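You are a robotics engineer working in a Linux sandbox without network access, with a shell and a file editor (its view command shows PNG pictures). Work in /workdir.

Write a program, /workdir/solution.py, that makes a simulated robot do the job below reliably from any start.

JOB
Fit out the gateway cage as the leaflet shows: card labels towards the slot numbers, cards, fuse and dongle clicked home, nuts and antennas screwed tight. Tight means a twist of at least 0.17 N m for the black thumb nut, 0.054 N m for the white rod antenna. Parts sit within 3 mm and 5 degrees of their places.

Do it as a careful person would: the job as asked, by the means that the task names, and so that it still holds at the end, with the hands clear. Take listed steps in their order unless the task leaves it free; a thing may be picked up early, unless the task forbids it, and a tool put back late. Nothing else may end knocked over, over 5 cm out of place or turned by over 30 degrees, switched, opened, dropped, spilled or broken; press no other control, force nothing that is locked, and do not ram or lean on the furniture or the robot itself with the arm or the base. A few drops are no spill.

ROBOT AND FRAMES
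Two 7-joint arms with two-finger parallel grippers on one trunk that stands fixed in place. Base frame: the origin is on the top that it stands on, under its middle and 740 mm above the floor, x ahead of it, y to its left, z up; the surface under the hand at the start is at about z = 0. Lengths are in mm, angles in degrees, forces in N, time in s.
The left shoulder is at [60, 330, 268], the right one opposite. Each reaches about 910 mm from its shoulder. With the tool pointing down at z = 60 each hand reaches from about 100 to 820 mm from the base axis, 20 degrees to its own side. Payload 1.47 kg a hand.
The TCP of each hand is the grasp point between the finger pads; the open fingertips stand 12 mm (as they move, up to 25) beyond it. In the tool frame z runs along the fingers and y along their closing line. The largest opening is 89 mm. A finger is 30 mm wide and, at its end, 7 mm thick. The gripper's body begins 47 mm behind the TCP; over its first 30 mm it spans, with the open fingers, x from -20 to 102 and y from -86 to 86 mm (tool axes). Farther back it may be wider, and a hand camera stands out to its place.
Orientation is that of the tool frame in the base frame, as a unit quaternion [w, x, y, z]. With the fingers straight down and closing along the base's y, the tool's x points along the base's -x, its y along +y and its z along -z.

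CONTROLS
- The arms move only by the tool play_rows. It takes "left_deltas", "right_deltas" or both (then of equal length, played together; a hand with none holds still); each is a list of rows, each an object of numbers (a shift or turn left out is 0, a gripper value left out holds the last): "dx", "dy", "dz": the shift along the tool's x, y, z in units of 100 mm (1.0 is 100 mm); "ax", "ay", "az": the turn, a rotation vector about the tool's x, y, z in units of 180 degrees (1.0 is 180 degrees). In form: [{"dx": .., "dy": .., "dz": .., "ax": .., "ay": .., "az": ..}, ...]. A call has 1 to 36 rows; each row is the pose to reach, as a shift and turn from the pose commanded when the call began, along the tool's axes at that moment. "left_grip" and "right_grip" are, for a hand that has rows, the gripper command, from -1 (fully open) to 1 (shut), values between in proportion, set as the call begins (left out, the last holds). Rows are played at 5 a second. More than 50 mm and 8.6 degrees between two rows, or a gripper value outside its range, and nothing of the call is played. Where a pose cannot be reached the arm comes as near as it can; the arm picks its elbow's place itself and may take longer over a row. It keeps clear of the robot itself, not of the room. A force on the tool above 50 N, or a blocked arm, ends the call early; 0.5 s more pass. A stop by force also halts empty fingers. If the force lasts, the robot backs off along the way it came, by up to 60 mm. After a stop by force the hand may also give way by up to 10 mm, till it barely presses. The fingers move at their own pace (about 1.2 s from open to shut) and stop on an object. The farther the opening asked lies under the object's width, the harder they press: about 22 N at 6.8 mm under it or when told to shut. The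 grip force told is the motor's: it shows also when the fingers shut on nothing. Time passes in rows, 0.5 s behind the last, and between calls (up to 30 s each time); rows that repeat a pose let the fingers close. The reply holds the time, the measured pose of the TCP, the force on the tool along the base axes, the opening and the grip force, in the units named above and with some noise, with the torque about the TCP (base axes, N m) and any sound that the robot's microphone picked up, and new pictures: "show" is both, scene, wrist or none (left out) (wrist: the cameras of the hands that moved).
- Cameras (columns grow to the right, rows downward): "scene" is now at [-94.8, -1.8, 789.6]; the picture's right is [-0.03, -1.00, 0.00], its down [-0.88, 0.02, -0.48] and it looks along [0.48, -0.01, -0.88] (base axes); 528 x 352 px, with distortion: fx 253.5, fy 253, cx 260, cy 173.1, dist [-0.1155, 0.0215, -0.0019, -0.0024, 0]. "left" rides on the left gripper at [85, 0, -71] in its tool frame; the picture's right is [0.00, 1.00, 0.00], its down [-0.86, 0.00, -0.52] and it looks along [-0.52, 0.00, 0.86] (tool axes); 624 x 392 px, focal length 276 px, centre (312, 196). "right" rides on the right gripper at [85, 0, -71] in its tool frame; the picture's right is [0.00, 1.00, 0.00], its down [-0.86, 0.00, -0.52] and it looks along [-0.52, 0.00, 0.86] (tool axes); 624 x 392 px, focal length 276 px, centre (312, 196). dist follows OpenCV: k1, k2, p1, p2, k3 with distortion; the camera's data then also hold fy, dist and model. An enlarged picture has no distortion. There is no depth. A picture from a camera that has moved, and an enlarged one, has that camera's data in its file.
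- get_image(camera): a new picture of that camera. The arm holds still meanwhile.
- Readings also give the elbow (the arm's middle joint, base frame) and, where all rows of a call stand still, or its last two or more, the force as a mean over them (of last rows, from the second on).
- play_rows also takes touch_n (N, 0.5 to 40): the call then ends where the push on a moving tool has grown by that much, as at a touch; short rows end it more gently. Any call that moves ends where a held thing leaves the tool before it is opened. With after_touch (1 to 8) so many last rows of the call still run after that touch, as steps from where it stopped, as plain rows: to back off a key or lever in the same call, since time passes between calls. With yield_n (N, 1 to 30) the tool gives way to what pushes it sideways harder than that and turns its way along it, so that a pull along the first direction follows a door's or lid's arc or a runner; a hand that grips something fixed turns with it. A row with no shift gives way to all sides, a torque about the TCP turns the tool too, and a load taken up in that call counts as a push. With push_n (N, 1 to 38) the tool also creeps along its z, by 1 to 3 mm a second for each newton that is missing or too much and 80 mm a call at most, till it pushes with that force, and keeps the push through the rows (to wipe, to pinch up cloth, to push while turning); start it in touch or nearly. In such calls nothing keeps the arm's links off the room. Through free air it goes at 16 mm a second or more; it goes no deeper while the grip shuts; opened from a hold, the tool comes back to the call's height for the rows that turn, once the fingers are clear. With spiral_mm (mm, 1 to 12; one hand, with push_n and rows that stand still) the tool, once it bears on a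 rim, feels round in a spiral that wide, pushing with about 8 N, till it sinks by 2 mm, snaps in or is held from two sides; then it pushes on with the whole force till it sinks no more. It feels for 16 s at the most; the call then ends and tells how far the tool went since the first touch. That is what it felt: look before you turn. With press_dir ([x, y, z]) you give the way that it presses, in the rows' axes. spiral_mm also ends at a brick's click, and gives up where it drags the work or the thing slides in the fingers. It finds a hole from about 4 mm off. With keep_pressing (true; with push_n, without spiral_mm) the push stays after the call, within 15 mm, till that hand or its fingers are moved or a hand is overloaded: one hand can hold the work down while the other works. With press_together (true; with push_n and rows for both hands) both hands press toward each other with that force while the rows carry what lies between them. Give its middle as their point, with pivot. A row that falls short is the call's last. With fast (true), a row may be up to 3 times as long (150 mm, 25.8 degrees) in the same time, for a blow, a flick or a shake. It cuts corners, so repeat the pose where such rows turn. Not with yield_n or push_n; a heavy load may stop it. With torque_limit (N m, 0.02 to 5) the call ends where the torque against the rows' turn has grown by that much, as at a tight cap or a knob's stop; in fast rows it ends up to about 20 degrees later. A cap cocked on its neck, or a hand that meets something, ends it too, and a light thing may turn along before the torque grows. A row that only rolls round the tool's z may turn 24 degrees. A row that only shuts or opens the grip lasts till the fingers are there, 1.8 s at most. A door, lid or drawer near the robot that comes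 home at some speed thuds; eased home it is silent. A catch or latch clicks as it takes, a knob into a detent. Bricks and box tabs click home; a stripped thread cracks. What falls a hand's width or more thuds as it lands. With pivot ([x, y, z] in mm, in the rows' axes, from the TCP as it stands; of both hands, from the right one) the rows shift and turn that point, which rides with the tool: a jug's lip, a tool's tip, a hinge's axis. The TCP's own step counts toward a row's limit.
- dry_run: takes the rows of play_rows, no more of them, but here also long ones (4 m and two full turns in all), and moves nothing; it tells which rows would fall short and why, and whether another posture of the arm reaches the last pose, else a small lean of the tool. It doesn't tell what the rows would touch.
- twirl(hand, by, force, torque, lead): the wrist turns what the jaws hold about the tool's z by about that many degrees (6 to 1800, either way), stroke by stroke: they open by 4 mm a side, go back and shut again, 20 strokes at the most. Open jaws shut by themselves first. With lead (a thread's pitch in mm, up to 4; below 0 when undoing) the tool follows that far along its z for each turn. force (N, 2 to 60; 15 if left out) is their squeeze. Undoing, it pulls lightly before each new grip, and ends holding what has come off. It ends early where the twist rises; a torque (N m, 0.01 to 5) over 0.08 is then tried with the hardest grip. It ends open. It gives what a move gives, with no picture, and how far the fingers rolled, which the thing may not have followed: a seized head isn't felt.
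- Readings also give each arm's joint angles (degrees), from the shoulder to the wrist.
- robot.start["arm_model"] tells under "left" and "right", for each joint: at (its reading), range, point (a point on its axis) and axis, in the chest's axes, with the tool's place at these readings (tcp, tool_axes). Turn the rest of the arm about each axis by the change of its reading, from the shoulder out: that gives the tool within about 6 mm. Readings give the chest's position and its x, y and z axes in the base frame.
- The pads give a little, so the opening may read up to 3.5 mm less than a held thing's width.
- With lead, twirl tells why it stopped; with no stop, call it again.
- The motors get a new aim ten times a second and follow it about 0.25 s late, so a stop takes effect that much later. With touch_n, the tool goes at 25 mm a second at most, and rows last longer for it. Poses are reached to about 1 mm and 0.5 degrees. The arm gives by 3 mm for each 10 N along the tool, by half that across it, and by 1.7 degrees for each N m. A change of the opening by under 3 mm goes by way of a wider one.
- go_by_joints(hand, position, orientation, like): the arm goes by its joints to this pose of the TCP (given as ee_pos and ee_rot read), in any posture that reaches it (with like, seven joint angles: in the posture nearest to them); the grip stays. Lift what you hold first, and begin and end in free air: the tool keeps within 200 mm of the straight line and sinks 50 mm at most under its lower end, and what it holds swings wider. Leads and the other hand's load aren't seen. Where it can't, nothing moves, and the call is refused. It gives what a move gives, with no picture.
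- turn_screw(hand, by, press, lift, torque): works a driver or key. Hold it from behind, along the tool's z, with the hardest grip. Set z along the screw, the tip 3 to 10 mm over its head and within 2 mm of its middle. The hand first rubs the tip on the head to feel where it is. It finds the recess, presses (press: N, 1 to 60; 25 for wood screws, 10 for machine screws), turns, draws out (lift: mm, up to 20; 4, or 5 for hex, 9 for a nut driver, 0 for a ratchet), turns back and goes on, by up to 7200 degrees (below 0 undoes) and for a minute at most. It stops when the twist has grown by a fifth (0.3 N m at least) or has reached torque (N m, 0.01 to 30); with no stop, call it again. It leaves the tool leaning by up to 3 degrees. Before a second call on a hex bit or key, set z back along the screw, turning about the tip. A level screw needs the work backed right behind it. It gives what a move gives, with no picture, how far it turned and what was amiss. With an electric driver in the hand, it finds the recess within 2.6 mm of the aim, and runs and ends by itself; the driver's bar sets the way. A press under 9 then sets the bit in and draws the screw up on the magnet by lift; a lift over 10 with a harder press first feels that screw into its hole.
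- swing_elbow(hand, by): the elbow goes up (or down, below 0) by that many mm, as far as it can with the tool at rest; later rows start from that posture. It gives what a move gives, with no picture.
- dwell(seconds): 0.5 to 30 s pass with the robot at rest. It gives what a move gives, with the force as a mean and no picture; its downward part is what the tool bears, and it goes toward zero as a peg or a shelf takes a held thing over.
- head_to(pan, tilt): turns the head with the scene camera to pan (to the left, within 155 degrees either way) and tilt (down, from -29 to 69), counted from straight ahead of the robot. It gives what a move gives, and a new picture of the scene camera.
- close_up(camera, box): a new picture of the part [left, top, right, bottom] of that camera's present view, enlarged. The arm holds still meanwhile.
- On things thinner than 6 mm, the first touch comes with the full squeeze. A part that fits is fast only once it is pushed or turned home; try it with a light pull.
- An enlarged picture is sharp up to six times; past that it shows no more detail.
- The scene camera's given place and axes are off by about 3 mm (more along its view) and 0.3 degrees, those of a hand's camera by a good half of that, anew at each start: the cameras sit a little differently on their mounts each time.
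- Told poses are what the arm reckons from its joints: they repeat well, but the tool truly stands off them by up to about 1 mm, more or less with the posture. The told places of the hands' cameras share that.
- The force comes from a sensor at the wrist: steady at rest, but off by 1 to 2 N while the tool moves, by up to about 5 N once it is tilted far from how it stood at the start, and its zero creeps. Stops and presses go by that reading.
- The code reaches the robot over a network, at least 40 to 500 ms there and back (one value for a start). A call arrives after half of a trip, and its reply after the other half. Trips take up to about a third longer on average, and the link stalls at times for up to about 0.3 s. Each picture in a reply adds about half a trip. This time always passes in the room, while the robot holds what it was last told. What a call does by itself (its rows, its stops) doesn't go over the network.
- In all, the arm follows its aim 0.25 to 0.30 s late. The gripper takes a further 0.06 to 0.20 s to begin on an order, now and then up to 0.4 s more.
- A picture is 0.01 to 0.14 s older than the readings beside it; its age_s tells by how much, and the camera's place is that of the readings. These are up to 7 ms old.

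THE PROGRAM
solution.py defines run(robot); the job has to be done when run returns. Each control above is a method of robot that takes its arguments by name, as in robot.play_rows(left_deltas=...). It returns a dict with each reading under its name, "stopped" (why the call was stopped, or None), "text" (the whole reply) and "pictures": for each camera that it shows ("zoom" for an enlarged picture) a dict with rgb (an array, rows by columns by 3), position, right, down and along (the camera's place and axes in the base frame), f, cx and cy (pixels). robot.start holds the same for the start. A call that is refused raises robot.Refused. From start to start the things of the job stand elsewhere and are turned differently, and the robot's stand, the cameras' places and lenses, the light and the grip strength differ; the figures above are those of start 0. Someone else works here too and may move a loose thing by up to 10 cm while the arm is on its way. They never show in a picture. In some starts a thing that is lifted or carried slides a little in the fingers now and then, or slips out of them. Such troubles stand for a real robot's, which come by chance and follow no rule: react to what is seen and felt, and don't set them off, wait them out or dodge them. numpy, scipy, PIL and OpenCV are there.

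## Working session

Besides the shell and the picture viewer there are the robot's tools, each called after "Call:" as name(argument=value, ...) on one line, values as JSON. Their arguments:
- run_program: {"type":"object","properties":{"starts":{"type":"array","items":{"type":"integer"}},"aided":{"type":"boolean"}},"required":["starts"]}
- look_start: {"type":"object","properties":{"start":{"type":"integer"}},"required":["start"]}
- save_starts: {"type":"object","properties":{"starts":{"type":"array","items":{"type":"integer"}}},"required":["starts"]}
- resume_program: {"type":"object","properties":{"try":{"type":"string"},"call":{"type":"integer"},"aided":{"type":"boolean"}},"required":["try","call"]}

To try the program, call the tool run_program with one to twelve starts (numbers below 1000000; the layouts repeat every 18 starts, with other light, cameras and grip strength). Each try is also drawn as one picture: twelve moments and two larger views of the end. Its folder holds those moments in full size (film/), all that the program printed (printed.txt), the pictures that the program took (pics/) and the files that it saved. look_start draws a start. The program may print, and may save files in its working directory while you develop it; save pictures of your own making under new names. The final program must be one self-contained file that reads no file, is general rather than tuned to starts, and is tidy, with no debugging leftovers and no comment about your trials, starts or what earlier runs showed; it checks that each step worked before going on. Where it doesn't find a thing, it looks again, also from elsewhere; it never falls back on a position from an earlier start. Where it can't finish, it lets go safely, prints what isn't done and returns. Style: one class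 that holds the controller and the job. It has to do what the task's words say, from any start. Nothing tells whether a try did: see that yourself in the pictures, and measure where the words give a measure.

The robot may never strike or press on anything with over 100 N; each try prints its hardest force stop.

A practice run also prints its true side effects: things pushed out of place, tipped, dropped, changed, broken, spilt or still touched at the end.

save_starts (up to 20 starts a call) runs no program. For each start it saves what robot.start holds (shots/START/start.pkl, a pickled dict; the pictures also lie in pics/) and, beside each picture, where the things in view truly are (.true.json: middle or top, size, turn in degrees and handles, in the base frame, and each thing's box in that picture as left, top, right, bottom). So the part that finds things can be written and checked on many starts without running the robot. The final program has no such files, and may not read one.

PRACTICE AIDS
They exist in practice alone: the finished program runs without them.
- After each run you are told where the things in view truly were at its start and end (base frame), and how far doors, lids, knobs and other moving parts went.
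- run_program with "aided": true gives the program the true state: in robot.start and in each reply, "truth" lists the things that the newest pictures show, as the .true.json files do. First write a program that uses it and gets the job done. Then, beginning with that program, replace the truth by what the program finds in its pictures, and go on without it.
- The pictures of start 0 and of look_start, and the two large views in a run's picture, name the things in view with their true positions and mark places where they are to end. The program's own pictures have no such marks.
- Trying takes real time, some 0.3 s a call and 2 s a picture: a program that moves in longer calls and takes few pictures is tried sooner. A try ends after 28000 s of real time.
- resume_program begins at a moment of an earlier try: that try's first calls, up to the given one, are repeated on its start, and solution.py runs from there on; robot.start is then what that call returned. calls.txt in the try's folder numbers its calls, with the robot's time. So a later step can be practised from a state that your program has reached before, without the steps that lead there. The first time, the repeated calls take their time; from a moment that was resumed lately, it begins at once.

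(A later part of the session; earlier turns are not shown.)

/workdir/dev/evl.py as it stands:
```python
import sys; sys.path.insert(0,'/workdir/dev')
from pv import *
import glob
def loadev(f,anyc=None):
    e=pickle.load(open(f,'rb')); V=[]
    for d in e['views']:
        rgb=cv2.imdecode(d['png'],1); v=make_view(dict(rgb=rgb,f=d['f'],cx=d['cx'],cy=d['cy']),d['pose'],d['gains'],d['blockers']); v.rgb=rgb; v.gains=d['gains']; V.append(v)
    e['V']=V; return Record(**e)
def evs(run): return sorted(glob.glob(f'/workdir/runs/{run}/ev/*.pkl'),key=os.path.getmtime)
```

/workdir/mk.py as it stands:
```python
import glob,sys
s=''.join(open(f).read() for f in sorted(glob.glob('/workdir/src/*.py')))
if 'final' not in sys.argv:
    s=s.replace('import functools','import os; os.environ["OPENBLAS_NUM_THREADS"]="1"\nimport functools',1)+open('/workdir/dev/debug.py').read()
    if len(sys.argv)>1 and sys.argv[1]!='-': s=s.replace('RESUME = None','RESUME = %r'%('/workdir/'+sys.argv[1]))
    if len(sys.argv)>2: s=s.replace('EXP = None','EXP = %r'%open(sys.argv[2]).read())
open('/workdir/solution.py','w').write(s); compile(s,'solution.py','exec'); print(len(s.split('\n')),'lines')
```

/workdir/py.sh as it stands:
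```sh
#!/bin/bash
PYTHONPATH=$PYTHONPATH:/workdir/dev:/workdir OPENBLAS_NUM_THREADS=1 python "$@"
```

```bash
cd /workdir; cat src/20_motion.py src/09_grasps.py
```

```text
    # ------------------------------------------------------------ controller

    def call(self, control, **arguments):
        """Calls a control, keeps its readings and notices when a held thing clicks or is gone."""
        reply = getattr(self.robot, control)(**arguments)
        self.state = {**self.state, **reply}
        for hand, held in self.held.items():
            if held and "snap" in str(reply.get("heard")):
                held.thing.clicked = True
            if held and self.opening(hand) < EMPTY:
                self.held[hand], thing = None, held.thing
                fall = shift(z=-np.arange(0, 400, 2)) @ self.tool(hand) @ held.mount
                thing.pose = fall[np.argmax(gap(moved(fall, thing.shape.opaque), self.surroundings(thing)) < -1)]
                raise RuntimeError(f"the {thing.name} slipped out of the fingers")
        return reply

    def tool(self, hand):
        w, x, y, z = self.state[hand + "_ee_rot"]
        pose = shift(*self.state[hand + "_ee_pos"])
        pose[:3, :3] = Rotation.from_quat([x, y, z, w]).as_matrix()
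        return pose

    def joints(self, hand):
        return np.array(self.state[hand + "_joint angles"], float)

    def opening(self, hand):
        return float(np.clip(self.state[hand + "_gripper_width"], 0, WIDE_OPEN))

    def force(self, hand):
        return np.array(self.state[hand + "_wrist_force"], float)

    def play(self, hand, steps, opening=None, **options):
        """Plays steps (shift, rotation vector in radians) from the commanded pose."""
        scale = [100, 100, 100, np.pi, np.pi, np.pi]
        options[hand + "_deltas"] = [dict(zip(("dx", "dy", "dz", "ax", "ay", "az"), step.tolist()))
                                     for step in np.asarray(steps) / scale]
        if opening is not None:
            options[hand + "_grip"] = float(np.clip(1 - 2 * opening / WIDE_OPEN, -1, 1))
        return self.call("play_rows", **options)

    def glide(self, hand, goal, pace=35.0, rest=0, **options):
        """Moves the tool in a straight line, pace mm a row, then stands still for rest rows."""
        step = untwist(inv(self.tool(hand)) @ goal)
        count = max(1, np.ceil(norm(step[:3]) / pace), np.ceil(np.degrees(norm(step[3:])) / 7))
        count = int(min(count, 36 - rest))
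        shares = np.minimum(np.arange(1, count + rest + 1) / count, 1)
        return self.play(hand, shares[:, None] * step, **options)

    def settle(self, hand, goal):
        """Takes out what is left of the way to a pose in free air."""
        for _ in range(2):
            if max(apart(self.tool(hand), goal)) > 0.6:
                self.glide(hand, self.tool(hand) @ twist(0.7 * untwist(inv(self.tool(hand)) @ goal)), rest=1, touch_n=6)

    def insist(self, reply):
        if reply["stopped"]:
            raise RuntimeError(f"a move was stopped: {reply['stopped']}")

    def grip(self, hand, opening):
        return self.play(hand, np.zeros((2, 6)), opening)

    # ------------------------------------------------------------ arm postures and paths

    def link_poses(self, hand, joints):
        """Poses of the seven links and of the tool."""
        arm = self.arms[hand]
        pose, poses = shift(*arm.shoulder), []
        for i, axis in enumerate(JOINT_AXES):
            pose = pose @ shift(*JOINT_OFFSETS[i]) @ turn(axis, arm.signs[i] * joints[..., i])
            poses.append(pose)
        return poses + [pose @ FLANGE_TO_TCP]

    def postures(self, hand, goals):
        """Joint angles and their strain for tool poses, for several elbow places and both ways of the wrist."""
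        arm = self.arms[hand]
        swivel = np.radians([0, *np.outer([15, 35, 60, 90, 20, 30, 42, 55, 70, 85], SIDES).flat])
        flip = np.repeat([1, -1], [9, 12])
        flange = (goals @ inv(FLANGE_TO_TCP))[..., None, :3, :]
        upper, fore, (out, _, up) = JOINT_OFFSETS[2] + JOINT_OFFSETS[3], JOINT_OFFSETS[4], JOINT_OFFSETS[6]
        straight = np.arctan2(upper[X], upper[Z]) - np.arctan2(fore[X], fore[Z])
        hub = flange[..., 3] - up * flange[..., Z] - arm.shoulder + np.zeros((len(swivel), 3))
        wrist = hub
        for _ in range(12):
            bend = (dot(wrist, wrist) - upper @ upper - fore @ fore) / (2 * norm(upper) * norm(fore))
            q4 = np.arccos(np.clip(bend, -1, 1)) + straight
            ahead = upper[X] + fore[X] * np.cos(q4) + fore[Z] * np.sin(q4)
            above = upper[Z] - fore[X] * np.sin(q4) + fore[Z] * np.cos(q4)
            level = wrist[..., X] ** 2 + wrist[..., Y] ** 2 - (ahead * np.sin(swivel)) ** 2
            radius = np.sqrt(np.maximum(level, 0))
            q1 = np.arctan2(wrist[..., Y], wrist[..., X]) - np.arctan2(ahead * np.sin(swivel), radius)
            q2 = np.arctan2(radius, wrist[..., Z]) - np.arctan2(ahead * np.cos(swivel), above)
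            rows = [flange[..., i, :3] for i in (X, Y, Z)]
            for axis, angle in zip(JOINT_AXES, (q1, q2, swivel, q4)):
                i, j, cos, sin = (axis + 1) % 3, (axis + 2) % 3, np.cos(angle)[..., None], np.sin(angle)[..., None]
                rows[i], rows[j] = cos * rows[i] + sin * rows[j], cos * rows[j] - sin * rows[i]
            q7 = np.arctan2(flip * rows[Z][..., Y], -flip * rows[Z][..., X])
            offset = np.cos(q7)[..., None] * flange[..., X] - np.sin(q7)[..., None] * flange[..., Y]
            miss = hub - out * offset - wrist
            wrist = wrist + 0.8 * miss
        q5 = np.arctan2(flip * rows[Y][..., Z], flip * rows[X][..., Z])
        q6 = flip * np.arccos(np.clip(rows[Z][..., Z], -1, 1))
        joints = np.degrees(np.stack(np.broadcast_arrays(q1, q2, swivel, q4, q5, q6, q7), -1)) * arm.signs
        joints = (joints + 180) % 360 - 180
        spare = np.minimum(joints - arm.limits[:, 0], arm.limits[:, 1] - joints).min(-1)
        strain = (20 * swivel ** 2 + 0.02 * np.maximum(35 - spare, 0) ** 2 + 2 * q5 ** 2
                  + 0.03 * np.maximum(joints[..., 3] - 140, 0) ** 2
                  + 150 * np.maximum(0.6 - abs(np.sin(q6)), 0) ** 2)
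        usable = ((norm(miss) < 1) & (level > 60 ** 2) & (spare > 7) & (abs(np.sin(q6)) > 0.25)
                  & (abs(joints[..., 0]) < 150) & (joints[..., 3] > 40))
        return joints, np.where(usable, strain, np.inf)

    def load_boxes(self, hand):
        """The hand with what it holds, in the tool's frame."""
        held = self.held[hand]
        own = hand_boxes(self.opening(hand))
        return joined([own, moved(held.mount, held.thing.shape.solid)]) if held else own

    def arm_boxes(self, hand, joints=None, load=None):
        """Boxes of the links and of the loaded hand, as they stand now unless told otherwise."""
        poses = self.link_poses(hand, self.joints(hand) if joints is None else joints)
        return (joined([moved(pose, link) for pose, link in zip(poses, LINKS[hand])]),
                moved(poses[-1], self.load_boxes(hand) if load is None else load))

    def surroundings(self, *without, part="solid"):
        """Boxes of the room, the robot's stand and every known thing that no hand holds."""
        skipped = list(without) + [held.thing for held in self.held.values() if held]
        return joined([self.room] + [moved(thing.pose, getattr(thing.shape, part)) for thing in self.things
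                                     if thing.pose is not None and not any(thing is s for s in skipped)])

    def leeway(self, hand, joints, load, obstacles):
        """Room to spare for the links and for the loaded hand in each posture."""
        links, tool = self.arm_boxes(hand, joints, load)
        for_links = np.minimum(gap(links[:, 2:], obstacles), gap(links[:, 7:], links[:, :3]) + 10) - 12
        return for_links, np.minimum(gap(tool, obstacles), gap(tool, links[:, :7]) - 5)

    def airspace(self, hand, other_joints=None):
        """What an arm keeps clear of on its way: the room, the other arm and all that may stand on the table."""
        return joined([self.surroundings(), CLUTTER, *self.arm_boxes(OTHER[hand], other_joints)])

    def options(self, hand, chains, penalty=0.0, load=None, obstacles=None, most=1500):
        """Yields, best first, the chains of tool poses that the arm can follow in one posture.

        The hand has to be in free air at a chain's first pose, the links at all of them.
        Unless obstacles are given, the other arm is taken to be parked.
        """
        load = self.load_boxes(hand) if load is None else load
        obstacles = self.airspace(hand, PARKED[OTHER[hand]]) if obstacles is None else obstacles
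        joints, strain = self.postures(hand, chains)
        for k in range(1, chains.shape[1]):
            steps = sum(abs(joints[:, k - 1, :, None, i] - joints[:, k, None, :, i]) for i in (0, 2, 4, 6))
            rows, nearest = np.arange(len(chains))[:, None], (steps + strain[:, k, None]).argmin(-1)
            joints[:, k], strain[:, k] = joints[rows, k, nearest], strain[rows, k, nearest]
        way = abs(joints[:, 0] - self.joints(hand)).max(-1)
        cost = strain.max(1) + 0.04 * way + np.reshape(penalty, (-1, 1))
        cost[(abs(np.diff(joints, axis=1)) > 70).any((1, 3))] = np.inf
        order = np.argsort(cost, axis=None)[:min(np.isfinite(cost).sum(), most)]
        for first in range(0, len(order), 30):
            chain, branch = np.unravel_index(order[first:first + 30], cost.shape)
            tried = joints[chain, :, branch]
            for_links, for_hand = (room.reshape(tried.shape[:2]) for room in
                                   self.leeway(hand, tried.reshape(-1, 7), load, obstacles))
            for k in np.flatnonzero((for_links.min(1) > 0) & (for_hand[:, 0] > 5)):
                yield Record(hand=hand, index=chain[k], poses=chains[chain[k]], joints=tried[k],
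                             cost=cost[chain[k], branch[k]])

    def route(self, hand, goal):
        """Postures on a free way to the goal posture, each reached by plain joint motion, or None."""
        start, load, obstacles = self.joints(hand), self.load_boxes(hand), self.airspace(hand)
        ends = np.array([start, goal])
        ends_links, ends_hand = self.leeway(hand, ends, load, obstacles)

        def free(a, b):
            joints = np.linspace(a, b, int(abs(a - b).max() / 3) + 3)
            path = self.link_poses(hand, joints)[-1][:, :3, 3]
            if (norm(path - np.linspace(path[0], path[-1], len(path))).max() > 180
                    or path[:, Z].min() < min(path[0, Z], path[-1, Z]) - 40):
                return False
            for_links, for_hand = self.leeway(hand, joints, load, obstacles)
            from_ends = abs(joints[:, None] - ends).max(-1)
            return ((for_links > np.minimum((ends_links - 4 + 0.1 * from_ends).min(1), 0)).all()
                    and (for_hand > np.minimum((np.minimum(ends_hand - 3, 6) + 0.3 * from_ends).min(1), 20)).all())

        if free(start, goal):
            return [goal]
        lifted, strain = self.postures(hand, shift(z=np.array([50, 110, 180]))[:, None] @ self.link_poses(hand, ends)[-1])
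        nearest = np.argmin(abs(lifted - ends[:, None]).sum(-1) + strain, -1)
        lifted = np.take_along_axis(lifted, nearest[..., None, None], 2).reshape(-1, 7)
        line = np.linspace(start, goal, 5)
        raised = np.vstack([line + share * (PARKED[hand] - line) * [0, 1, 1, 1, 1, 1, 0] for share in (0.15, 0.35, 0.7)])
        blends = self.random.dirichlet([1, 1, 0.8], 40) @ np.array([start, goal, PARKED[hand]])
        blends[10:] += self.random.normal(0, 15, (30, 7))
        limits = self.arms[hand].limits + [6, -6]
        nodes = np.vstack([ends, np.clip(np.vstack([lifted, raised, PARKED[hand], blends]), *limits.T)])
        usable = np.minimum(*self.leeway(hand, nodes, load, obstacles)) > 2
        nodes = nodes[usable | (np.arange(len(nodes)) < 2)]
        lengths, checked = norm(nodes[:, None] - nodes) + 40, set()
        for _ in range(500):
            before = dijkstra(lengths, indices=0, return_predecessors=True)[1]
            if before[1] < 0:
                break
            path = [1]
            while path[0]:
                path.insert(0, before[path[0]])
            for leg in zip(path, path[1:]):
                if leg not in checked and not free(*nodes[list(leg)]):
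                    lengths[leg] = lengths[leg[::-1]] = np.inf
                    break
                checked.add(leg)
            else:
                return list(nodes[path[1:]])
        return None

    def swing(self, hand, goal, splits=6):
        """Turns the joints evenly into a posture; tells whether they got there.

        It goes by halves where the whole is refused, and high up, where a long move may end in another posture.
        """
        pose = self.link_poses(hand, goal)[-1]
        x, y, z, w = Rotation.from_matrix(pose[:3, :3]).as_quat().tolist()
        if pose[Z, 3] < 380 or abs(goal - self.joints(hand)).max() < 22 or np.allclose(goal[:6], PARKED[hand][:6]):
            with contextlib.suppress(self.robot.Refused):
                self.insist(self.call("go_by_joints", hand=hand, position=pose[:3, 3].tolist(),
                                      orientation=[w, x, y, z], like=goal.tolist()))
                return abs(goal - self.joints(hand)).max() < 30
        return splits > 0 and all(self.swing(hand, half, splits - 1) for half in ((self.joints(hand) + goal) / 2, goal))

    def travel(self, hand, goal):
        """Brings the arm into a posture through free air; tells whether there was a way."""
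        route = self.route(hand, goal)
        return route is not None and all(self.swing(hand, joints) for joints in route)

    def take_up(self, options):
        """Travels to the start of the best of the options that there is a way to, and gives it, or None."""
        for option in itertools.islice(options, 0, 40, 8):
            if self.travel(option.hand, option.joints[0]):
                return option
        return None

    def park(self, hand):
        """Takes an arm out of the way, the other one first if that blocks it."""
        def retire(arm):
            self.rise(arm)
            goals = np.array([[*PARKED[arm][:6], roll] for roll in (np.clip(self.joints(arm)[6], -60, 60), 0)])
            return self.travel(arm, goals[self.leeway(arm, goals, self.load_boxes(arm), self.room)[1].argmax()])

        parked = abs(self.joints(hand) - PARKED[hand])[:6].max() < 8
        if not (parked or retire(hand) or retire(OTHER[hand]) and any(retire(hand) for _ in range(4))):
            raise RuntimeError(f"the {hand} arm can't get out of the way")

    def rise(self, hand):
        """Lifts the hand and its load straight up, over all that stands on the table."""
        missing = CRUISE - lowest_point(moved(self.tool(hand), self.load_boxes(hand)))
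        if missing > 12:
            self.insist(self.glide(hand, shift(z=missing) @ self.tool(hand), pace=15))


# ---------------------------------------------------------------- ways to hold the things

def handhold(frame, width, half, cost=0.0, least=90.0):
    """Two opposite faces. The fingers close along the frame's y and best come along its z."""
    return Record(frame=frame, width=width, half=half, cost=cost, least=least)


def handholds(kind):
    above, beside = turn(X, 180), turn(Y, 90) @ turn(Z, 90)
    if kind in ROUND:
        middle, width, half = {"nut": (11.5, 23.7, 6.5), "fuse": (23, 14, 11), "antenna": (33, 12.6, 31)}[kind]
        return [handhold(shift(z=middle) @ above, width, (4, half), least=50)]
    if kind == "dongle":
        return [handhold(shift(z=27) @ turn(Z, 90) @ above, 9, (8, 17)), handhold(shift(z=27) @ above, 18, (4, 17), 8, 55)]
    if kind == "lock bar":
        return [handhold(shift(x, 0, 4.3) @ turn(X, roll), width, (15, half), 0.4 * abs(x), 150)
                for x in (-45, 0, 45) for roll, width, half in ((180, 14.2, 4.3), (90, 8.6, 7.1))]
    middle, width = (1.2, 2.4) if "card" in kind else (-33, 70.4) if kind == "fan" else (-34.2, 67.5)
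    return [handhold(shift(z=11.5) @ above, 30, (4.5 if kind == "filter" else 6, 8.5), least=70),
            *[handhold(shift(0, 42 * end, middle) @ beside, width, (14, 4.6 if kind == "filter" else 11.5),
                       20 * (end > 0 and "card" in kind)) for end in SIDES]]


def hands_at(tools, widths, spare, back=0.0):
    """Boxes of hands at tool poses, shut on the widths, opened by spare, and so drawn back."""
    widths, index = np.unique(np.broadcast_to(widths, len(tools)), return_inverse=True)
    opened = [hand_boxes(min(width + spare, WIDE_OPEN)) for width in widths]
    swept = [joined([finger_boxes(width)[::5], hand] + [moved(shift(z=-back), hand)] * (back > 0))
             for width, hand in zip(widths, opened)]
    return moved(tools, np.array(swept)[index])


@functools.cache
def grasps_of(kind):
    """The tool poses in a thing's frame whose pads cover enough of a handhold.

    Each has a width, a cost and a further cost as the grasp that fits the thing. A thin plate may
    be pinched askew: it settles between the pads as it is lifted. The grasps of a round thing
    repeat, turned about its axis, after the first distinct ones.
    """
    rows = []
    for hold in handholds(kind):
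        angle, side, depth = (values.ravel() for values in np.meshgrid(
            np.arange(-180, 180, 15), (0, -4, 4, -8, 8, -13, 13, -19, 19, -26, 26), (5.5, 7, 8.5, 10, 12, 14, 17, 20)))
        face = np.array([(x, 0, z) for x in spread(hold.half[0], 0.5) for z in spread(hold.half[1], 0.5)])
        local = placed(inv(turn(Y, angle) @ shift(side)), face)
        along = np.where(abs(local[..., X]) < 15, local[..., Z], 1e3)
        tips = along.min(1) - 0.25 + depth
        area = 0.25 * (along < np.minimum(tips, 99)[:, None]).sum(1)
        angle, side, depth, tips, area = (values[area >= hold.least] for values in (angle, side, depth, tips, area))
        pads, to_tcp = hold.frame @ turn(Y, angle) @ shift(side, 0, tips - 4), shift(z=4 - fingertip(hold.width))
        cost = hold.cost + 30 * hold.least / np.minimum(area, 2.6 * hold.least) + 0.2 * abs(side) + 0.05 * depth
        lean = np.where(hold.frame[Z, Z] < -0.9, abs(angle), 180)
        final = np.where(lean <= 45, 0.035 * lean ** 2 + 40 * (kind in TIGHT) * (lean + abs(side) > 0), np.inf)
        for skew, flip in itertools.product((0, -12, 12, -22, 22) if hold.width < 5 else (0,), turn(Z, [0, 180])):
            poses = pads @ turn(X, skew) @ to_tcp @ flip
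            free = gap(hands_at(poses, hold.width + 6 + abs(skew) / 3, 8 - abs(skew) / 3), SHAPES[kind].solid) > 1.3
            rows.append([values[free] for values in (poses, pads @ to_tcp @ flip, np.full(len(cost), hold.width),
                                                     cost + 2.5 * abs(skew), final)])
    poses, settled, width, cost, final = map(np.concatenate, zip(*rows))
    spins = turn(Z, np.arange(0, 180, 15 if kind in ROUND else 180))[:, None]
    return Record(poses=np.vstack(spins @ poses), settled=np.vstack(spins @ settled), width=np.tile(width, len(spins)),
                  cost=np.tile(cost, len(spins)), final=final)


def one_grasp(grasps, index, spare):
    return Record(pose=grasps.poses[index], settled=grasps.settled[index], width=grasps.width[index],
                  opening=min(grasps.width[index] + spare, WIDE_OPEN))


def sharing_costs(grasps, index, pose, width):
    """How cramped some grasps are by another hand's grasp of the same thing; infinite where they clash."""
    cost = np.full(len(index), np.inf)
    across = abs(grasps.poses[index, :3, Z] @ pose[:3, Z] + 0.1) < 0.65
    if across.any():
        room = gap(hands_at(grasps.poses[index[across]], grasps.width[index[across]], 10), hands_at(pose[None], width, 8)[0], 5)
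        cost[across] = np.where(room > 1, (5 - room) ** 2, np.inf)
    return cost


def passing_costs(grasps, index, finals):
    """What it costs, from some grasps, for the other hand to take the thing in one of its final grasps."""
    cost, finals = np.full(len(finals), np.inf), finals + grasps.cost
    order = np.argsort(finals)[:np.isfinite(finals).sum()]
    for k in order[np.unique(np.geomspace(1, len(order), 40).astype(int)) - 1] if len(order) else ():
        index = index[cost[index] > finals[k] + 5]
        cost[index] = np.minimum(cost[index], finals[k] + sharing_costs(grasps, index, grasps.poses[k], grasps.width[k]))
    return cost


def like_turns(kind, step=15):
    """The turns about its own z that leave a thing the same."""
    return turn(Z, np.arange(0, 360, step if kind in ROUND else 360 if "card" in kind else 180))


def slant(tools):
    """How far tools point from straight down."""
    return np.degrees(np.arccos(np.clip(-tools[..., Z, Z], -1, 1)))


def lowest_point(solid):
    return (solid[..., Z, 3] - dot(abs(solid[..., Z, :3]), solid[..., 4])).min(-1)


def middle_of(thing):
    return placed(thing.pose, thing.shape.centre[None])[0]


def levelled(pose):
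    return shift(*pose[:2, 3]) @ turn(Z, np.degrees(np.arctan2(pose[Y, X] - pose[X, Y], pose[X, X] + pose[Y, Y])))
```

```bash
cd /workdir; cat src/30_looking.py; cat src/06_things.py
```

```text
    # ------------------------------------------------------------ looking

    def size_up_room(self):
        """Finds the table's edges, which have walls and a shelf beside them, and the leaflet."""
        pictures = [straightened(self.call("head_to", pan=pan, tilt=58)["pictures"]["scene"]) for pan in (40, 0, -40)]
        self.table = low, high = table_corners(pictures)
        self.room = joined([boxes((-900, 1200, -1500, 1500, -50, 0), (high[X], 1200, -1500, 1500, 0, 1500),
                                  (-900, 1200, high[Y] - 5, 1500, 0, 1500), (low[X] + 200, 1200, -1500, low[Y] - 35, 0, 1500)),
                            grown(moved(leaflet_pose(pictures, low, high), LEAFLET.solid), 8),
                            grown(joined([MAST] + [moved(shift(*arm.shoulder), COLUMN) for arm in self.arms.values()]), 3)])

    def snap(self, hand, points=None, margin=10.0):
        """A picture from a hand's camera, enlarged round the points if there are any."""
        if points is None:
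            picture = self.call("get_image", camera=hand)["pictures"][hand]
        else:
            self.call("dwell", seconds=0.5)
            whole = self.robot.start["pictures"][hand]
            size = np.array(whole["rgb"].shape[1::-1])
            local = placed(inv(self.tool(hand) @ HAND_CAMERA), points)
            scale = whole["f"] / np.maximum(local[:, Z:], 30)
            uv = [whole["cx"], whole["cy"]] + scale * local[:, :2]
            low, high = np.clip((uv - margin * scale).min(0), 0, size), np.clip((uv + margin * scale).max(0), 0, size)
            half = size / 2 * np.clip(((high - low) / size).max(), 0.2, 0.98)
            middle = np.clip((low + high) / 2, half, size - half)
            box = np.round([middle - half, middle + half]).astype(int).ravel().tolist()
            picture = self.call("close_up", camera=hand, box=box)["pictures"]["zoom"]
        blockers = joined([moved(self.tool(hand), grown(finger_boxes(self.opening(hand)), 0.7)),
                           *self.arm_boxes(OTHER[hand])])
        return Record(hand=hand, picture=picture, blockers=blockers)

    def view_of(self, shot):
        arm = self.arms[shot.hand]
        if arm.gains is None:
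            arm.gains = white_balance([shot.picture, self.robot.start["pictures"][shot.hand]])
        return make_view(shot.picture, camera_pose(shot.picture) @ arm.camera_error, arm.gains, shot.blockers)

    def view_thing(self, hand, thing, margin=10.0, any_colour=False):
        """An enlarged view of a thing; close to the hand its edges may count whatever shade and sheen make of them."""
        view = self.view_of(self.snap(hand, placed(thing.pose, thing.shape.edges.point), margin))
        view.edge_colours |= any_colour * (2 ** len(COLOURS) - 1)
        return view

    def aim_camera(self, target, eyes, penalty, worst=150.0):
        """Brings a camera to the best of the eye points, facing the target; gives its hand, or None."""
        cameras = shift(*eyes.T)
        cameras[:, :3, :3] = Rotation.from_rotvec(np.pi * unit(unit(target - eyes) + [1e-6, 0, 1])).as_matrix()
        rolls = np.array([turn(Z, roll) @ turn(X, -pitch) for roll in range(0, 360, 30) for pitch in (3, 14)])
        chains = (cameras[:, None] @ rolls @ inv(HAND_CAMERA)).reshape(-1, 1, 4, 4)
        for hand in HANDS[::1 if target[Y] > 0 else -1]:
            options = self.options(hand, chains, np.repeat(penalty, len(rolls)))
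            options = list(itertools.islice(itertools.takewhile(lambda option: option.cost < worst, options), 17))
            if options:
                self.park(OTHER[hand])
                if self.take_up(options):
                    return hand
        return None

    def survey(self, low, high):
        """Pictures from above of a part of the table."""
        xs, ys = (np.linspace(low[k], high[k], int((high[k] - low[k]) / 175) + 2) for k in (X, Y))
        offsets = np.array([(x, y, 340) for x in (-170, -85, 0, 85) for y in (-100, 0, 100)], float)
        shots = []
        for row, y in enumerate(ys):
            for x in xs[::1 if row % 2 else -1]:
                target = np.array([x, y, 0])
                hand = self.aim_camera(target, target + offsets, 0.25 * norm(offsets[:, :2]), 75)
                if hand:
                    shots.append(self.snap(hand))
        return shots

    def close_views(self, thing, count):
        """Enlarged views of a thing from directions that differ and show much of it."""
        middle, views = middle_of(thing), []
        tilt, heading, distance = (values.ravel() for values in np.meshgrid(
            (10, 24, 36), range(0, 360, 30), np.array([245, 295]) + max(thing.shape.radius - 80, 0)))
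        directions = (turn(Z, heading) @ turn(Y, tilt))[:, :3, Z]
        eyes = middle + distance[:, None] * directions
        points = placed(thing.pose, self.random.permutation(thing.shape.edges.point)[:80])
        others = self.surroundings(thing, part="opaque")
        penalty = np.array([70 * hidden(eye, points, others).mean() for eye in eyes]) + 15 * (tilt < 20) + 0.1 * distance - 24
        penalty += self.random.uniform(0, 12, len(eyes))
        for _ in range(count):
            hand = self.aim_camera(middle, eyes, penalty)
            if hand:
                views.append(self.view_thing(hand, thing, 14))
                penalty += 120 * np.maximum(directions @ unit(views[-1].eye - middle) - 0.7, 0)
        return views

    def right_way_round(self, thing, pose, proof, others):
        """The pose of a card or a tray, or its half turn, by all that was seen of it so far."""
        if thing.kind.endswith(("card", "tray")):
            thing.facing += np.subtract(*[telltales(thing, turned, proof, others) for turned in pose @ turn(Z, [0, 180])])
            pose, thing.facing = pose @ turn(Z, 180 * (thing.facing < 0)), min(abs(thing.facing), 20)
        return pose

    def judge(self, thing, views, slack, scales):
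        """Fits a thing to views from where it is thought to be; a small one that fits badly may have tumbled."""
        shape, others = thing.shape, self.surroundings(thing, part="opaque")
        proof = evidence(shape, views, middle_of(thing), shape.radius + 12)
        best = fit(shape, thing.pose, proof, others, slack, scales, 1500)
        if thing.kind in SMALL and scales[0] > 2 and best.score < 0.7:
            tumbles = twist(np.pad(Rotation.random(60, self.random).as_rotvec(), ((0, 0), (3, 0))))
            best = max([best] + [fit(shape, pose, proof, others, (8, 8, 8, 20, 20, 20), scales, 400)
                                 for pose in best.pose @ shift(*shape.centre) @ tumbles @ shift(*-shape.centre)],
                       key=lambda result: merit(shape, result, views, others) + 0.05 * (result is best))
        best.merit = merit(shape, best, views, others)
        best.pose = self.right_way_round(thing, best.pose, proof, others)
        return best

    def inspect(self, thing):
        """Looks closely where a thing is thought to be; corrects its pose and gives the views, if it is there."""
        views = self.close_views(thing, 2)
        result = self.judge(thing, views, loose_slack(thing.kind), (5, 2.5, 1.2, 0.6, 0.3))
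        if result.merit < (FAIR_IF_SMALL if thing.kind in SMALL else FAIR) or foot(thing.shape, result.pose) < -5:
            return None
        thing.pose = result.pose
        return views

    def pick_out(self, thing, volume, views):
        """Settles on the likeliest place of a thing in a survey, after a closer look where that is in doubt."""
        others, refuted = self.surroundings(thing), []
        twins = [placed(self.seat_of(twin) if twin.fitted else twin.pose, twin.shape.centre[None])[0] for twin in self.things
                 if twin.kind == thing.kind and twin is not thing and (twin.fitted or twin.pose is not None)]

        def apart_from(places):
            return all(norm(middle_of(thing) - place) > 8 for place in places)

        for candidate in candidates(thing, volume, views, others):
            thing.pose, thing.facing = candidate.pose, 0.0
            if candidate.merit > 0.15 and len(refuted) < 4 and apart_from(refuted + twins):
                refuted.append(middle_of(thing))
                if thing.kind in LEVEL:
                    thing.pose = levelled(self.judge(thing, views, loose_slack(thing.kind), (2, 1)).pose)
                if thing.kind in LEVEL or candidate.merit > SURE or self.inspect(thing) and apart_from(twins):
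                    return True
        thing.pose = None
        return False

    def volume_of(self, views, low, high):
        return look_volume(views, *np.clip([low, high], *self.table + [[15], [-15]]), self.surroundings(part="opaque"))

    def find_cage(self, views):
        known = self.cage.pose
        if not self.pick_out(self.cage, self.volume_of(views, *self.table), views):
            self.cage.pose = known
            raise RuntimeError("the cage isn't to be seen")
        self.cage_moved = False

    def find_all(self, shots):
        """Finds anew, in a survey of the whole table, all things that show."""
        views = [self.view_of(shot) for shot in shots]
        loose = self.trays + sorted((thing for thing in self.steps if not thing.fitted),
                                    key=lambda thing: PLAINEST_FIRST.index(thing.kind))
        known = [thing.pose for thing in loose]
        for thing in loose:
            thing.pose = None
        self.find_cage(views)
        for _, group in itertools.groupby(zip(loose, known), lambda pair: pair[0].kind in SMALL):
            volume = self.volume_of(views, *self.table)
            for thing, pose in group:
                thing.pose = pose
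                self.pick_out(thing, volume, views)

    def calibrate(self, hand):
        """Finds how a camera sits on its hand, from views of the cage as the wrist rolls."""
        over = shift(*self.cage.pose[:2, 3], 215) @ turn(Z, np.arange(0, 360, 30)) @ turn(X, 180)
        chains = np.vstack([shift(x, 0, z) @ over for x in (0, -40, 40) for z in (0, 40)])[:, None]
        sweep = boxes((-115, 115, -115, 115, -130, -60), (-60, 60, -60, 60, -60, 25))
        self.park(OTHER[hand])
        for option in itertools.islice(self.options(hand, chains, np.repeat([0, 5, 5, 10, 5, 10], 12), sweep), 1):
            views = [self.view_thing(hand, self.cage) for roll in (-150, -90, -30, 30, 90, 150)
                     if self.travel(hand, np.append(option.joints[0][:6], roll))]
            self.arms[hand].camera_error, self.cage.pose = mount_error(
                CAGE, levelled(self.cage.pose), evidence(CAGE, views), boxes(), (5, 5, 0.5, 0.1, 0.1, 3))

    def take_stock(self):
        """Surveys the table, calibrates the cameras and finds all things that show."""
        self.size_up_room()
        for hand in HANDS:
            self.grip(hand, 0)
        shots = self.survey(*self.table + [[130, 170], [-130, -170]])
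        for hand, arm in self.arms.items():
            arm.gains = white_balance([shot.picture for shot in shots if shot.hand == hand] + [self.robot.start["pictures"][hand]])
        self.find_cage([self.view_of(shot) for shot in shots])
        for hand in HANDS:
            self.calibrate(hand)
        self.find_all(shots)

    def search_table(self):
        self.find_all(self.survey(*self.table + [[110], [-110]] + self.random.uniform(-30, 30, (2, 2))))

    def search_around(self, thing):
        """Searches the part of the table where a thing last was; tells whether it is there."""
        centre, thing.pose = middle_of(thing)[:2], None
        shots = self.survey(*np.clip([centre - 110, centre + 110], *self.table + [[110], [-110]]))
        views = [self.view_of(shot) for shot in shots]
        return self.pick_out(thing, self.volume_of(views, centre - 240, centre + 240), views)

    def locate(self, thing):
        """Close views of a thing: where it was, else around there, else anywhere on the table."""
        for last in (False, True):
            for twin in self.steps:
                if thing.pose is None and twin.kind == thing.kind:
                    thing.pose, twin.pose = twin.pose, None
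            views = thing.pose is not None and (self.inspect(thing) or self.search_around(thing) and self.inspect(thing))
            if views:
                return views
            if not last:
                self.search_table()
        raise RuntimeError(f"the {thing.name} isn't to be seen")


SLOTS = -51.0 + 24 * np.arange(7)
CAGE_TOP = 78.0
STUDS = ((-114.5, -47.0), (114.5, -47.0))
SOCKET_Y = 40.0
SIDES = (-1, 1)
GUIDES = [(-111.5, -104), (-64.2, -54.1), (96.1, 111.5)] + [(x + 3.1, x + 20.9) for x in SLOTS[:-1]]
CAGE = model(4, *[block("metal", (s * 111.5, s * 118.3), 61.5, (2.9, CAGE_TOP)) for s in SIDES],
             *[block("metal", 111.5, (s * 50.6, s * 58.2), (2.9, CAGE_TOP)) for s in SIDES],
             *[rod("metal", 2.4, (CAGE_TOP, 101.6), *stud) for stud in STUDS],
             block("metal", 111.5, 61.1, (1.5, 2.9)), block("green", (-64.9, 106.9), 44.6, (9, 10.4)),
             *[block("red", span, (s * 46.3, s * 50.6), (77.9, CAGE_TOP), solid=False)
               for s in SIDES for span in GUIDES],
             *[block("white", (x + s * 1.55, x + s * 4.25), 38.8, (16.5, 16.6), solid=False)
               for s in SIDES for x in SLOTS])


def card(colour, board, *fittings):
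    """A card; its origin is the middle of the underside of its plate, its label is towards -y."""
    return model(2, block(colour, 11.5, 55.9, (0, 2.4)), block(colour, 6.2, 15, (0, 20), rounded=2),
                 block(board, 0.8, 50, (-68.1, 0)), block("gold", (0.85, 0.9), 35.7, (-67.7, -62), solid=False),
                 *fittings)


AERIAL_SOCKET = (rod("gold", 4.8, (2.4, 5.5), y=SOCKET_Y), rod("gold", 2.8, (4, 10.8), y=SOCKET_Y),
                 rod("gold", 1.9, (11, 12.5), y=SOCKET_Y))
SHAPES = {
    "cage": CAGE,
    "tray": model(6, *[block("grey", (s * 117.5, s * 120), 125, (0, 9)) for s in SIDES],
                  *[block("grey", 120, (s * 122.5, s * 125), (0, 9)) for s in SIDES],
                  block("grey", 117.5, 122.5, (0, 4)),
                  *[block("grey", 93.3, wall, (4, 34)) for wall in ((-2, 5.7), (98.7, 106.5))]),
    "fan": model(2, block("metal", 11.5, 56, (0, 2.4)), block("metal", 6.1, 15, (0, 19.8), rounded=2),
                 block("black", 10.6, 49.9, (-68, 0))),
    "filter": model(2, block("white", 4.6, 15, (-4, 20), rounded=1.5), block("white", 4.6, 50, (-68, -0.5))),
    "red card": card("red", "green", rod("black", 6.9, (2.4, 12.3), y=SOCKET_Y)),
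    "green card": card("green", "green", *[rod("white", 1.65, (2.4, 3), x, y, solid=False)
                                           for x in (-4, 4) for y in (28, 36, 44)]),
    "yellow card": card("yellow", "olive", *AERIAL_SOCKET),
    "black card": card("black", "blue", block("white", 4.6, (SOCKET_Y - 8.3, SOCKET_Y + 8.3), (2.4, 11.5))),
    "blue card": card("blue", "blue", block("white", 8, (32, 46), (2.4, 3.4))),
    "orange card": card("orange", "olive", *AERIAL_SOCKET),
    "lock bar": model(2, block("metal", 121.7, 7.2, (0, 8.6)),
                      *[rod("metal", 2.7, (8.5, 8.6), x, solid=False) for x, _ in STUDS]),
    "nut": model(1.5, rod("black", 11.85, (5, 18)), rod("black", 3.3, (17.9, 18), solid=False), rod("black", 7.3, (0, 5))),
    "fuse": model(1.5, rod("brown", 7, (11.1, 32.8)), rod("brown", 6, (33, 34)), rod("metal", 3, (0.4, 11))),
    "dongle": model(1.5, block("purple", 4.5, 9, (9.2, 44), rounded=1.5), block("metal", 2.3, 6, (0, 9.2))),
    "antenna": model(1.5, rod("white", 6.3, (10, 61.8)), rod("white", 5, (62, 64)), rod("gold", 6.3, (0.6, 10))),
}
LEAFLET = model(8, block("white", (0, 299), 210, (-3, 0)), block(None, (60, 299), 210, (-40, -3)))
LEAFLET_SLOPE = 61.5
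ROUND = ("nut", "fuse", "antenna")
LEVEL = ("cage", "tray")
UNLATCHED = ("fan", "filter", "lock bar")
SMALL = ("dongle",) + ROUND
TIGHT = {"nut": 0.17, "antenna": 0.054}
PITCH = {"nut": 0.8, "antenna": 0.7}
# How high over its seat a part first meets it; cards, fan and filter have the depth of the cage.
ENTRY = {"lock bar": 21.2, "nut": 12.6, "fuse": 10.0, "dongle": 9.1, "antenna": 7.0}
CAGE_DEPTH = 68.1
HANDLE_WIDTH = 12.4
```

```bash
cd /workdir; cat lg.sh; cat res.sh; cat dev/st.py; ls runs/038_start135 | head -50; W=170 ./lg.sh 038_start135 735 800
```

```text
#!/bin/bash
# lg.sh RUN [from [to]] : compact log
awk -v a=${2:-0} -v b=${3:-99999} '($1+0>=a && $1+0<=b)' /workdir/runs/$1/log.txt | sed -E 's/ +/ /g; s/\[ /[/g; s/ \]/]/g; s/-?0\. /0 /g; s/\. ([0-9-])/ \1/g; s/-?0\.\]/0]/g; s/\[0 0 0 0 0 0\]//; s/ Tz -?0\.0[0-9]?//; s/\{\}//; s/ \| *$//; s/(left|right)_grip.: (-?[0-9]\.[0-9]{1,2})[0-9]*/g\2/; s/ \. play//' | tr -d "'" | cut -c1-${W:-230}
#!/bin/bash
# res.sh RUN N [exp] : build for resume at state N, print the call number
python mk.py runs/$1/state$(printf %04d $2).pkl $3
echo call $(( $2 - $(awk -v n=$2 '$1<=n && /REFUSED/' runs/$1/log.txt | wc -l) ))
import sys,pickle,time
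sys.path.insert(0,'/workdir'); sys.path.insert(0,'/workdir/dev')
from mock2 import *
def load(path):
    d=pickle.load(open('/workdir/'+path,'rb')); m=Mock(0); m.start=d.pop('start0')
    J=CageFitter(m); J.state=d.pop('st'); vars(J).update(d); return J
def show(J):
    for t in J.things: print(t.name, None if t.pose is None else (middle_of(t).round(), round(t.pose[2,2],2), round(np.degrees(np.arctan2(t.pose[1,1],t.pose[0,1]))-90)), 'F' if t.fitted else '')
calls.txt
dbg
ev
film
film.png
log.txt
pics
printed.txt
solution.py
state0108.pkl
state0153.pkl
state0191.pkl
state0256.pkl
state0299.pkl
state0368.pkl
state0431.pkl
state0518.pkl
state0584.pkl
state0647.pkl
state0691.pkl
state0735.pkl
state0751.pkl
state0788.pkl
state0796.pkl
state0895.pkl
state0901.pkl
state0908.pkl
state0915.pkl
state1075.pkl
state1083.pkl
state1089.pkl
state1095.pkl
state1222.pkl
state1229.pkl
state1236.pkl
state1243.pkl
state1343.pkl
state1350.pkl
state1356.pkl
state1364.pkl
735 1312 JUDGE lock bar 1 merit 0.79 score 0.90 n 233 at [289.8 -159.6 84.9] up 1.00 fc 0 moved [0 -0.4 -0.1 0.1 0.2 -0.1]
735 1312 SAY the lock bar is fitted
735 1312 DUMP cpu 120
735 1312 PART nut 1
736 1316 . go_b r [-23 -32 -1 72 -1 115 -53.]  @ [262 -424.5 665.4] F [-0.3 -0.3 1.3] w 22.4 0.1
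737 1318 . go_b l [66 17 0 108 3 86 -80]  @ [212.7 -39.9 149.1] F [-0.7 0.1 -0.2] w 38.0 0.1
740 1324 . go_b l [62 -2 -7 128 14 73 37.]  @ [222.3 0 171.1] F [-0.6 -0.5 -0.4] w 38.0 0.0
741 1326 . go_b l [50 -10 1 140 22 64 97.]  @ [216.9 22.9 161.8] F [-0.4 -0.4 -0.2] w 38.0 0.1
743 1327 JUDGE nut 1 2 merit 0.90 score 0.94 n 217 at [160.5 25.4 8.6] up 1.00 fc 0 moved [0.6 -0.3 0.3 -0.2 -2.3 0]
743 1327 PICK nut 1 80 right cost 29 w 23.7 37.7 [0 0 6.] [0 0 -1.] [74.6 5.5 0 149.3 -3.1 25.9 -71.3]
744 1332 . go_b l [6 -32 0 72 1 115 59.]  @ [280.8 299.1 665.2] F [-1.2 0.3 0] w 38.0 0.1
745 1334 r  {g0.15} @ [262.4 -424.4 665.] F [-0.3 -0.9 1.5] w 37.2 0.0
746 1336 . go_b r [56 -17 1 130 -1 63 -68.]  @ [284.6 6 260.7] F [0.3 -0.1 1.3] w 37.2 0.1
747 1338 . go_b r [73 -14 2 143 -1 51 -73.]  @ [159.2 26.1 159.5] F [-0.1 -0.2 1.6] w 37.2 0.1
748 1343 r [2.4 0.6 94.5 0 0 -0.2] {touch_n: 8} @ [159.3 26.5 65.2] F [0 -0.3 1.6] w 37.2 0.1
750 1344 JUDGE nut 1 3 merit 0.50 score 0.63 n 325 at [160.5 25.4 8.6] up 1.00 fc 0 moved [0 0 0 0 0.1 0]
750 1344 JUDGE nut 1 1 merit 0.00 score 0.00 n 108 at [160.5 25.4 8.6] up 1.00 fc 0 moved 
750 1344 SAY the nut 1 has moved
751 1347 r [-2.1 -0.1 -83.5 0 0 0]  @ [159.7 26.8 149.] F [0.3 -0.4 1.7] w 37.2 0.2
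751 1347 DUMP cpu 123
751 1347 PART nut 1
752 1350 . go_b r [34 -20 2 116 0 74 -68.]  @ [392.9 -85.5 369.8] F [0.2 -0.1 1.] w 37.2 0.0
753 1351 . go_b r [16 -24 1 102 0 87 -66.]  @ [427.4 -217.8 480.8] F [0.1 -0.8 1.4] w 37.2 0.0
754 1353 . go_b r [-3 -28 1 88 0 100 -63.]  @ [384.6 -341.9 578.3] F [-0.3 -0.3 1.4] w 37.2 0.0
755 1356 . go_b r [-23 -32 -1 72 -1 115 -59.]  @ [262.9 -424.6 664.7] F [-0.5 -0.8 1.8] w 37.2 0.0
756 1358 . go_b l [63 -9 3 138 1 65 123.]  @ [191.9 19.8 152.5] F [-0.8 0 -0.2] w 38.0 0.1
759 1364 . go_b l [70 -2 6 128 -4 73 -12.]  @ [160.6 -15.4 167.3] F [-0.7 0.2 0.1] w 38.0 0.0
761 1365 JUDGE nut 1 2 merit 0.00 score 0.00 n 216 at [160.5 25.4 8.6] up 1.00 fc 0 moved 
762 1369 . go_b l [8 -32 0 72 0 115 -12.]  @ [281.6 298.4 664.9] F [-1.1 0.3 0.2] w 38.0 0.1
763 1372 . go_b r [30 -20 0 133 15 76 -125.]  @ [323.1 -114.4 247.2] F [0.4 0 1.7] w 37.2 0.1
765 1374 . go_b r [46 -26 0 138 12 80 -137.]  @ [223.9 -84.7 247.3] F [-0.1 0.1 1.4] w 37.2 0.1
767 1376 . go_b r [70 -28 0 139 11 82 -143.]  @ [110.5 -54.6 247.3] F [0.1 -0.3 1.4] w 37.2 0.1
769 1380 . go_b r [-23 -32 0 72 -1 115 -59.]  @ [262.4 -424.8 665.3] F [-0.3 -0.2 0.9] w 37.2 0.0
770 1384 . go_b l [47 -27 1 143 28 79 -110]  @ [170.9 55.8 237.8] F [-0.1 -0.5 -0.2] w 38.0 0.2
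772 1386 . go_b l [50 -16 2 130 14 78 -133.]  @ [225 25.3 247.3] F [-0.2 -0.2 -0.3] w 38.0 0.1
774 1388 . go_b l [46 -2 -4 116 12 80 -142.]  @ [330.1 25.2 247.2] F [-0.5 -0.1 -0.2] w 38.0 0.1
776 1391 . go_b l [23 -24 -1 136 13 79 -132.]  @ [322.6 164.5 247.1] F [-0.3 -0.2 -0.1] w 38.0 0.1
778 1394 . go_b l [37 -27 -1 141 16 89 -147.]  @ [206.1 135.3 237.6] F [-0.2 -0.2 -0.2] w 38.0 0.0
780 1396 . go_b l [38 -30 0 144 18 91 -146.]  @ [179.2 135.4 235.2] F [0 -0.2 0.1] w 38.0 0.0
782 1400 . go_b l [51 8 2 119 22 86 -133.]  @ [193.5 -4.3 171.5] F [0 -0.2 -0.4] w 38.0 0.0
785 1406 . go_b l [40 -12 14 131 -92 6 -54.]  @ [342.2 -144 336.5] F [-0.5 0.1 -0.4] w 38.0 0.0
786 1408 . go_b l [35 -14 21 149 -148 -47 -31.]  @ [86.2 89.8 144.4] F [-0.2 -0.5 -0.3] w 38.0 0.0
788 1409 JUDGE nut 1 2 merit 0.89 score 0.94 n 190 at [65.6 35 8.9] up 1.00 fc 0 moved [-0.4 -0.3 0.9 -0.4 0.6 0]
788 1409 PICK nut 1 0
788 1409 SAY there was no way to grasp the nut 1
788 1409 DUMP cpu 130
788 1409 PART nut 1
789 1415 . go_b l [35 -17 18 137 -126 -23 -30]  @ [208.6 -85.1 252.3] F [-0.5 -0.2 -0.5] w 38.0 0.1
790 1419 . go_b l [70 -9 4 140 8 66 96.]  @ [120.6 14 145.1] F [-0.3 0.2 -0.2] w 38.0 0.0
793 1422 . go_b l [70 -9 2 136 8 69 65.]  @ [134.5 6.9 164.1] F [-0.5 0.3 -0.2] w 38.0 0.0
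794 1425 . go_b l [74 -8 -2 136 13 72 -22.]  @ [115.3 9 162.9] F [-0.4 0 -0.3] w 38.0 0.0
796 1426 JUDGE nut 1 2 merit 0.87 score 0.91 n 208 at [65.3 34.8 8.1] up 1.00 fc 0 moved [0.6 0.4 -0.7 1.2 -1.9 0]
796 1426 PICK nut 1 0
796 1426 SAY there was no way to grasp the nut 1
796 1426 DUMP cpu 134
796 1426 PART nut 1
797 1433 . go_b l [8 -32 0 72 0 115 -22.]  @ [280.7 298.9 664.9] F [-1.2 0.8 -0.1] w 38.0 0.0
798 1435 . go_b r [-43 22 0 90 14 57 -50]  @ [545.1 -735 246.4] F [-0.4 0 1.3] w 37.2 0.1
800 1438 . go_b r [-50 5 -4 111 17 55 -63.]  @ [414.7 -734.7 247.2] F [-0.2 -0.6 1.3] w 37.2 0.0
```

```bash
cd /workdir; cat dev/around.py; ls runs/038_start135/pics | tail -5; ./py.sh dev/around.py 038_start135 65 35 9 0 9999 90 2>&1 | tail -5
```

```text
"""around.py RUN x y z [lo hi]: crops of all pictures of a run that show a point"""
from evl import *
run=sys.argv[1]; P=np.array([float(x) for x in sys.argv[2:5]]); lo,hi=(int(x) for x in sys.argv[5:7]); R=float(sys.argv[7]) if len(sys.argv)>7 else 110
ims=[]
for f in sorted(glob.glob(f'/workdir/runs/{run}/pics/*.json'),key=lambda f:int(os.path.basename(f).split('_')[0])):
    n=int(os.path.basename(f).split('_')[0])
    if 'true' in f or not lo<=n<=hi: continue
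    p=json.load(open(f)); l=placed(inv(camera_pose(p)),P[None])[0]
    if l[2]<30: continue
    uv=np.array([p['cx'],p['cy']])+p['f']*l[:2]/l[2]; im=np.array(Image.open(f[:-4]+'png').convert('RGB'))
    if (uv>10).all() and (uv<np.array(im.shape[1::-1])-10).all():
        s=150/(R*p['f']/l[2]); c=cv2.warpAffine(im,np.array([[s,0,150-s*uv[0]],[0,s,150-s*uv[1]]]),(300,300),flags=cv2.INTER_CUBIC)
        c=(255*(c/255.)**.75).astype(np.uint8); cv2.putText(c,str(n),(3,14),0,.5,(255,255,0)); ims.append(c)
save(ims[:20],5,'/workdir/v/b.png')
993_right.png
995_right.json
995_right.png
997_right.json
997_right.png
```

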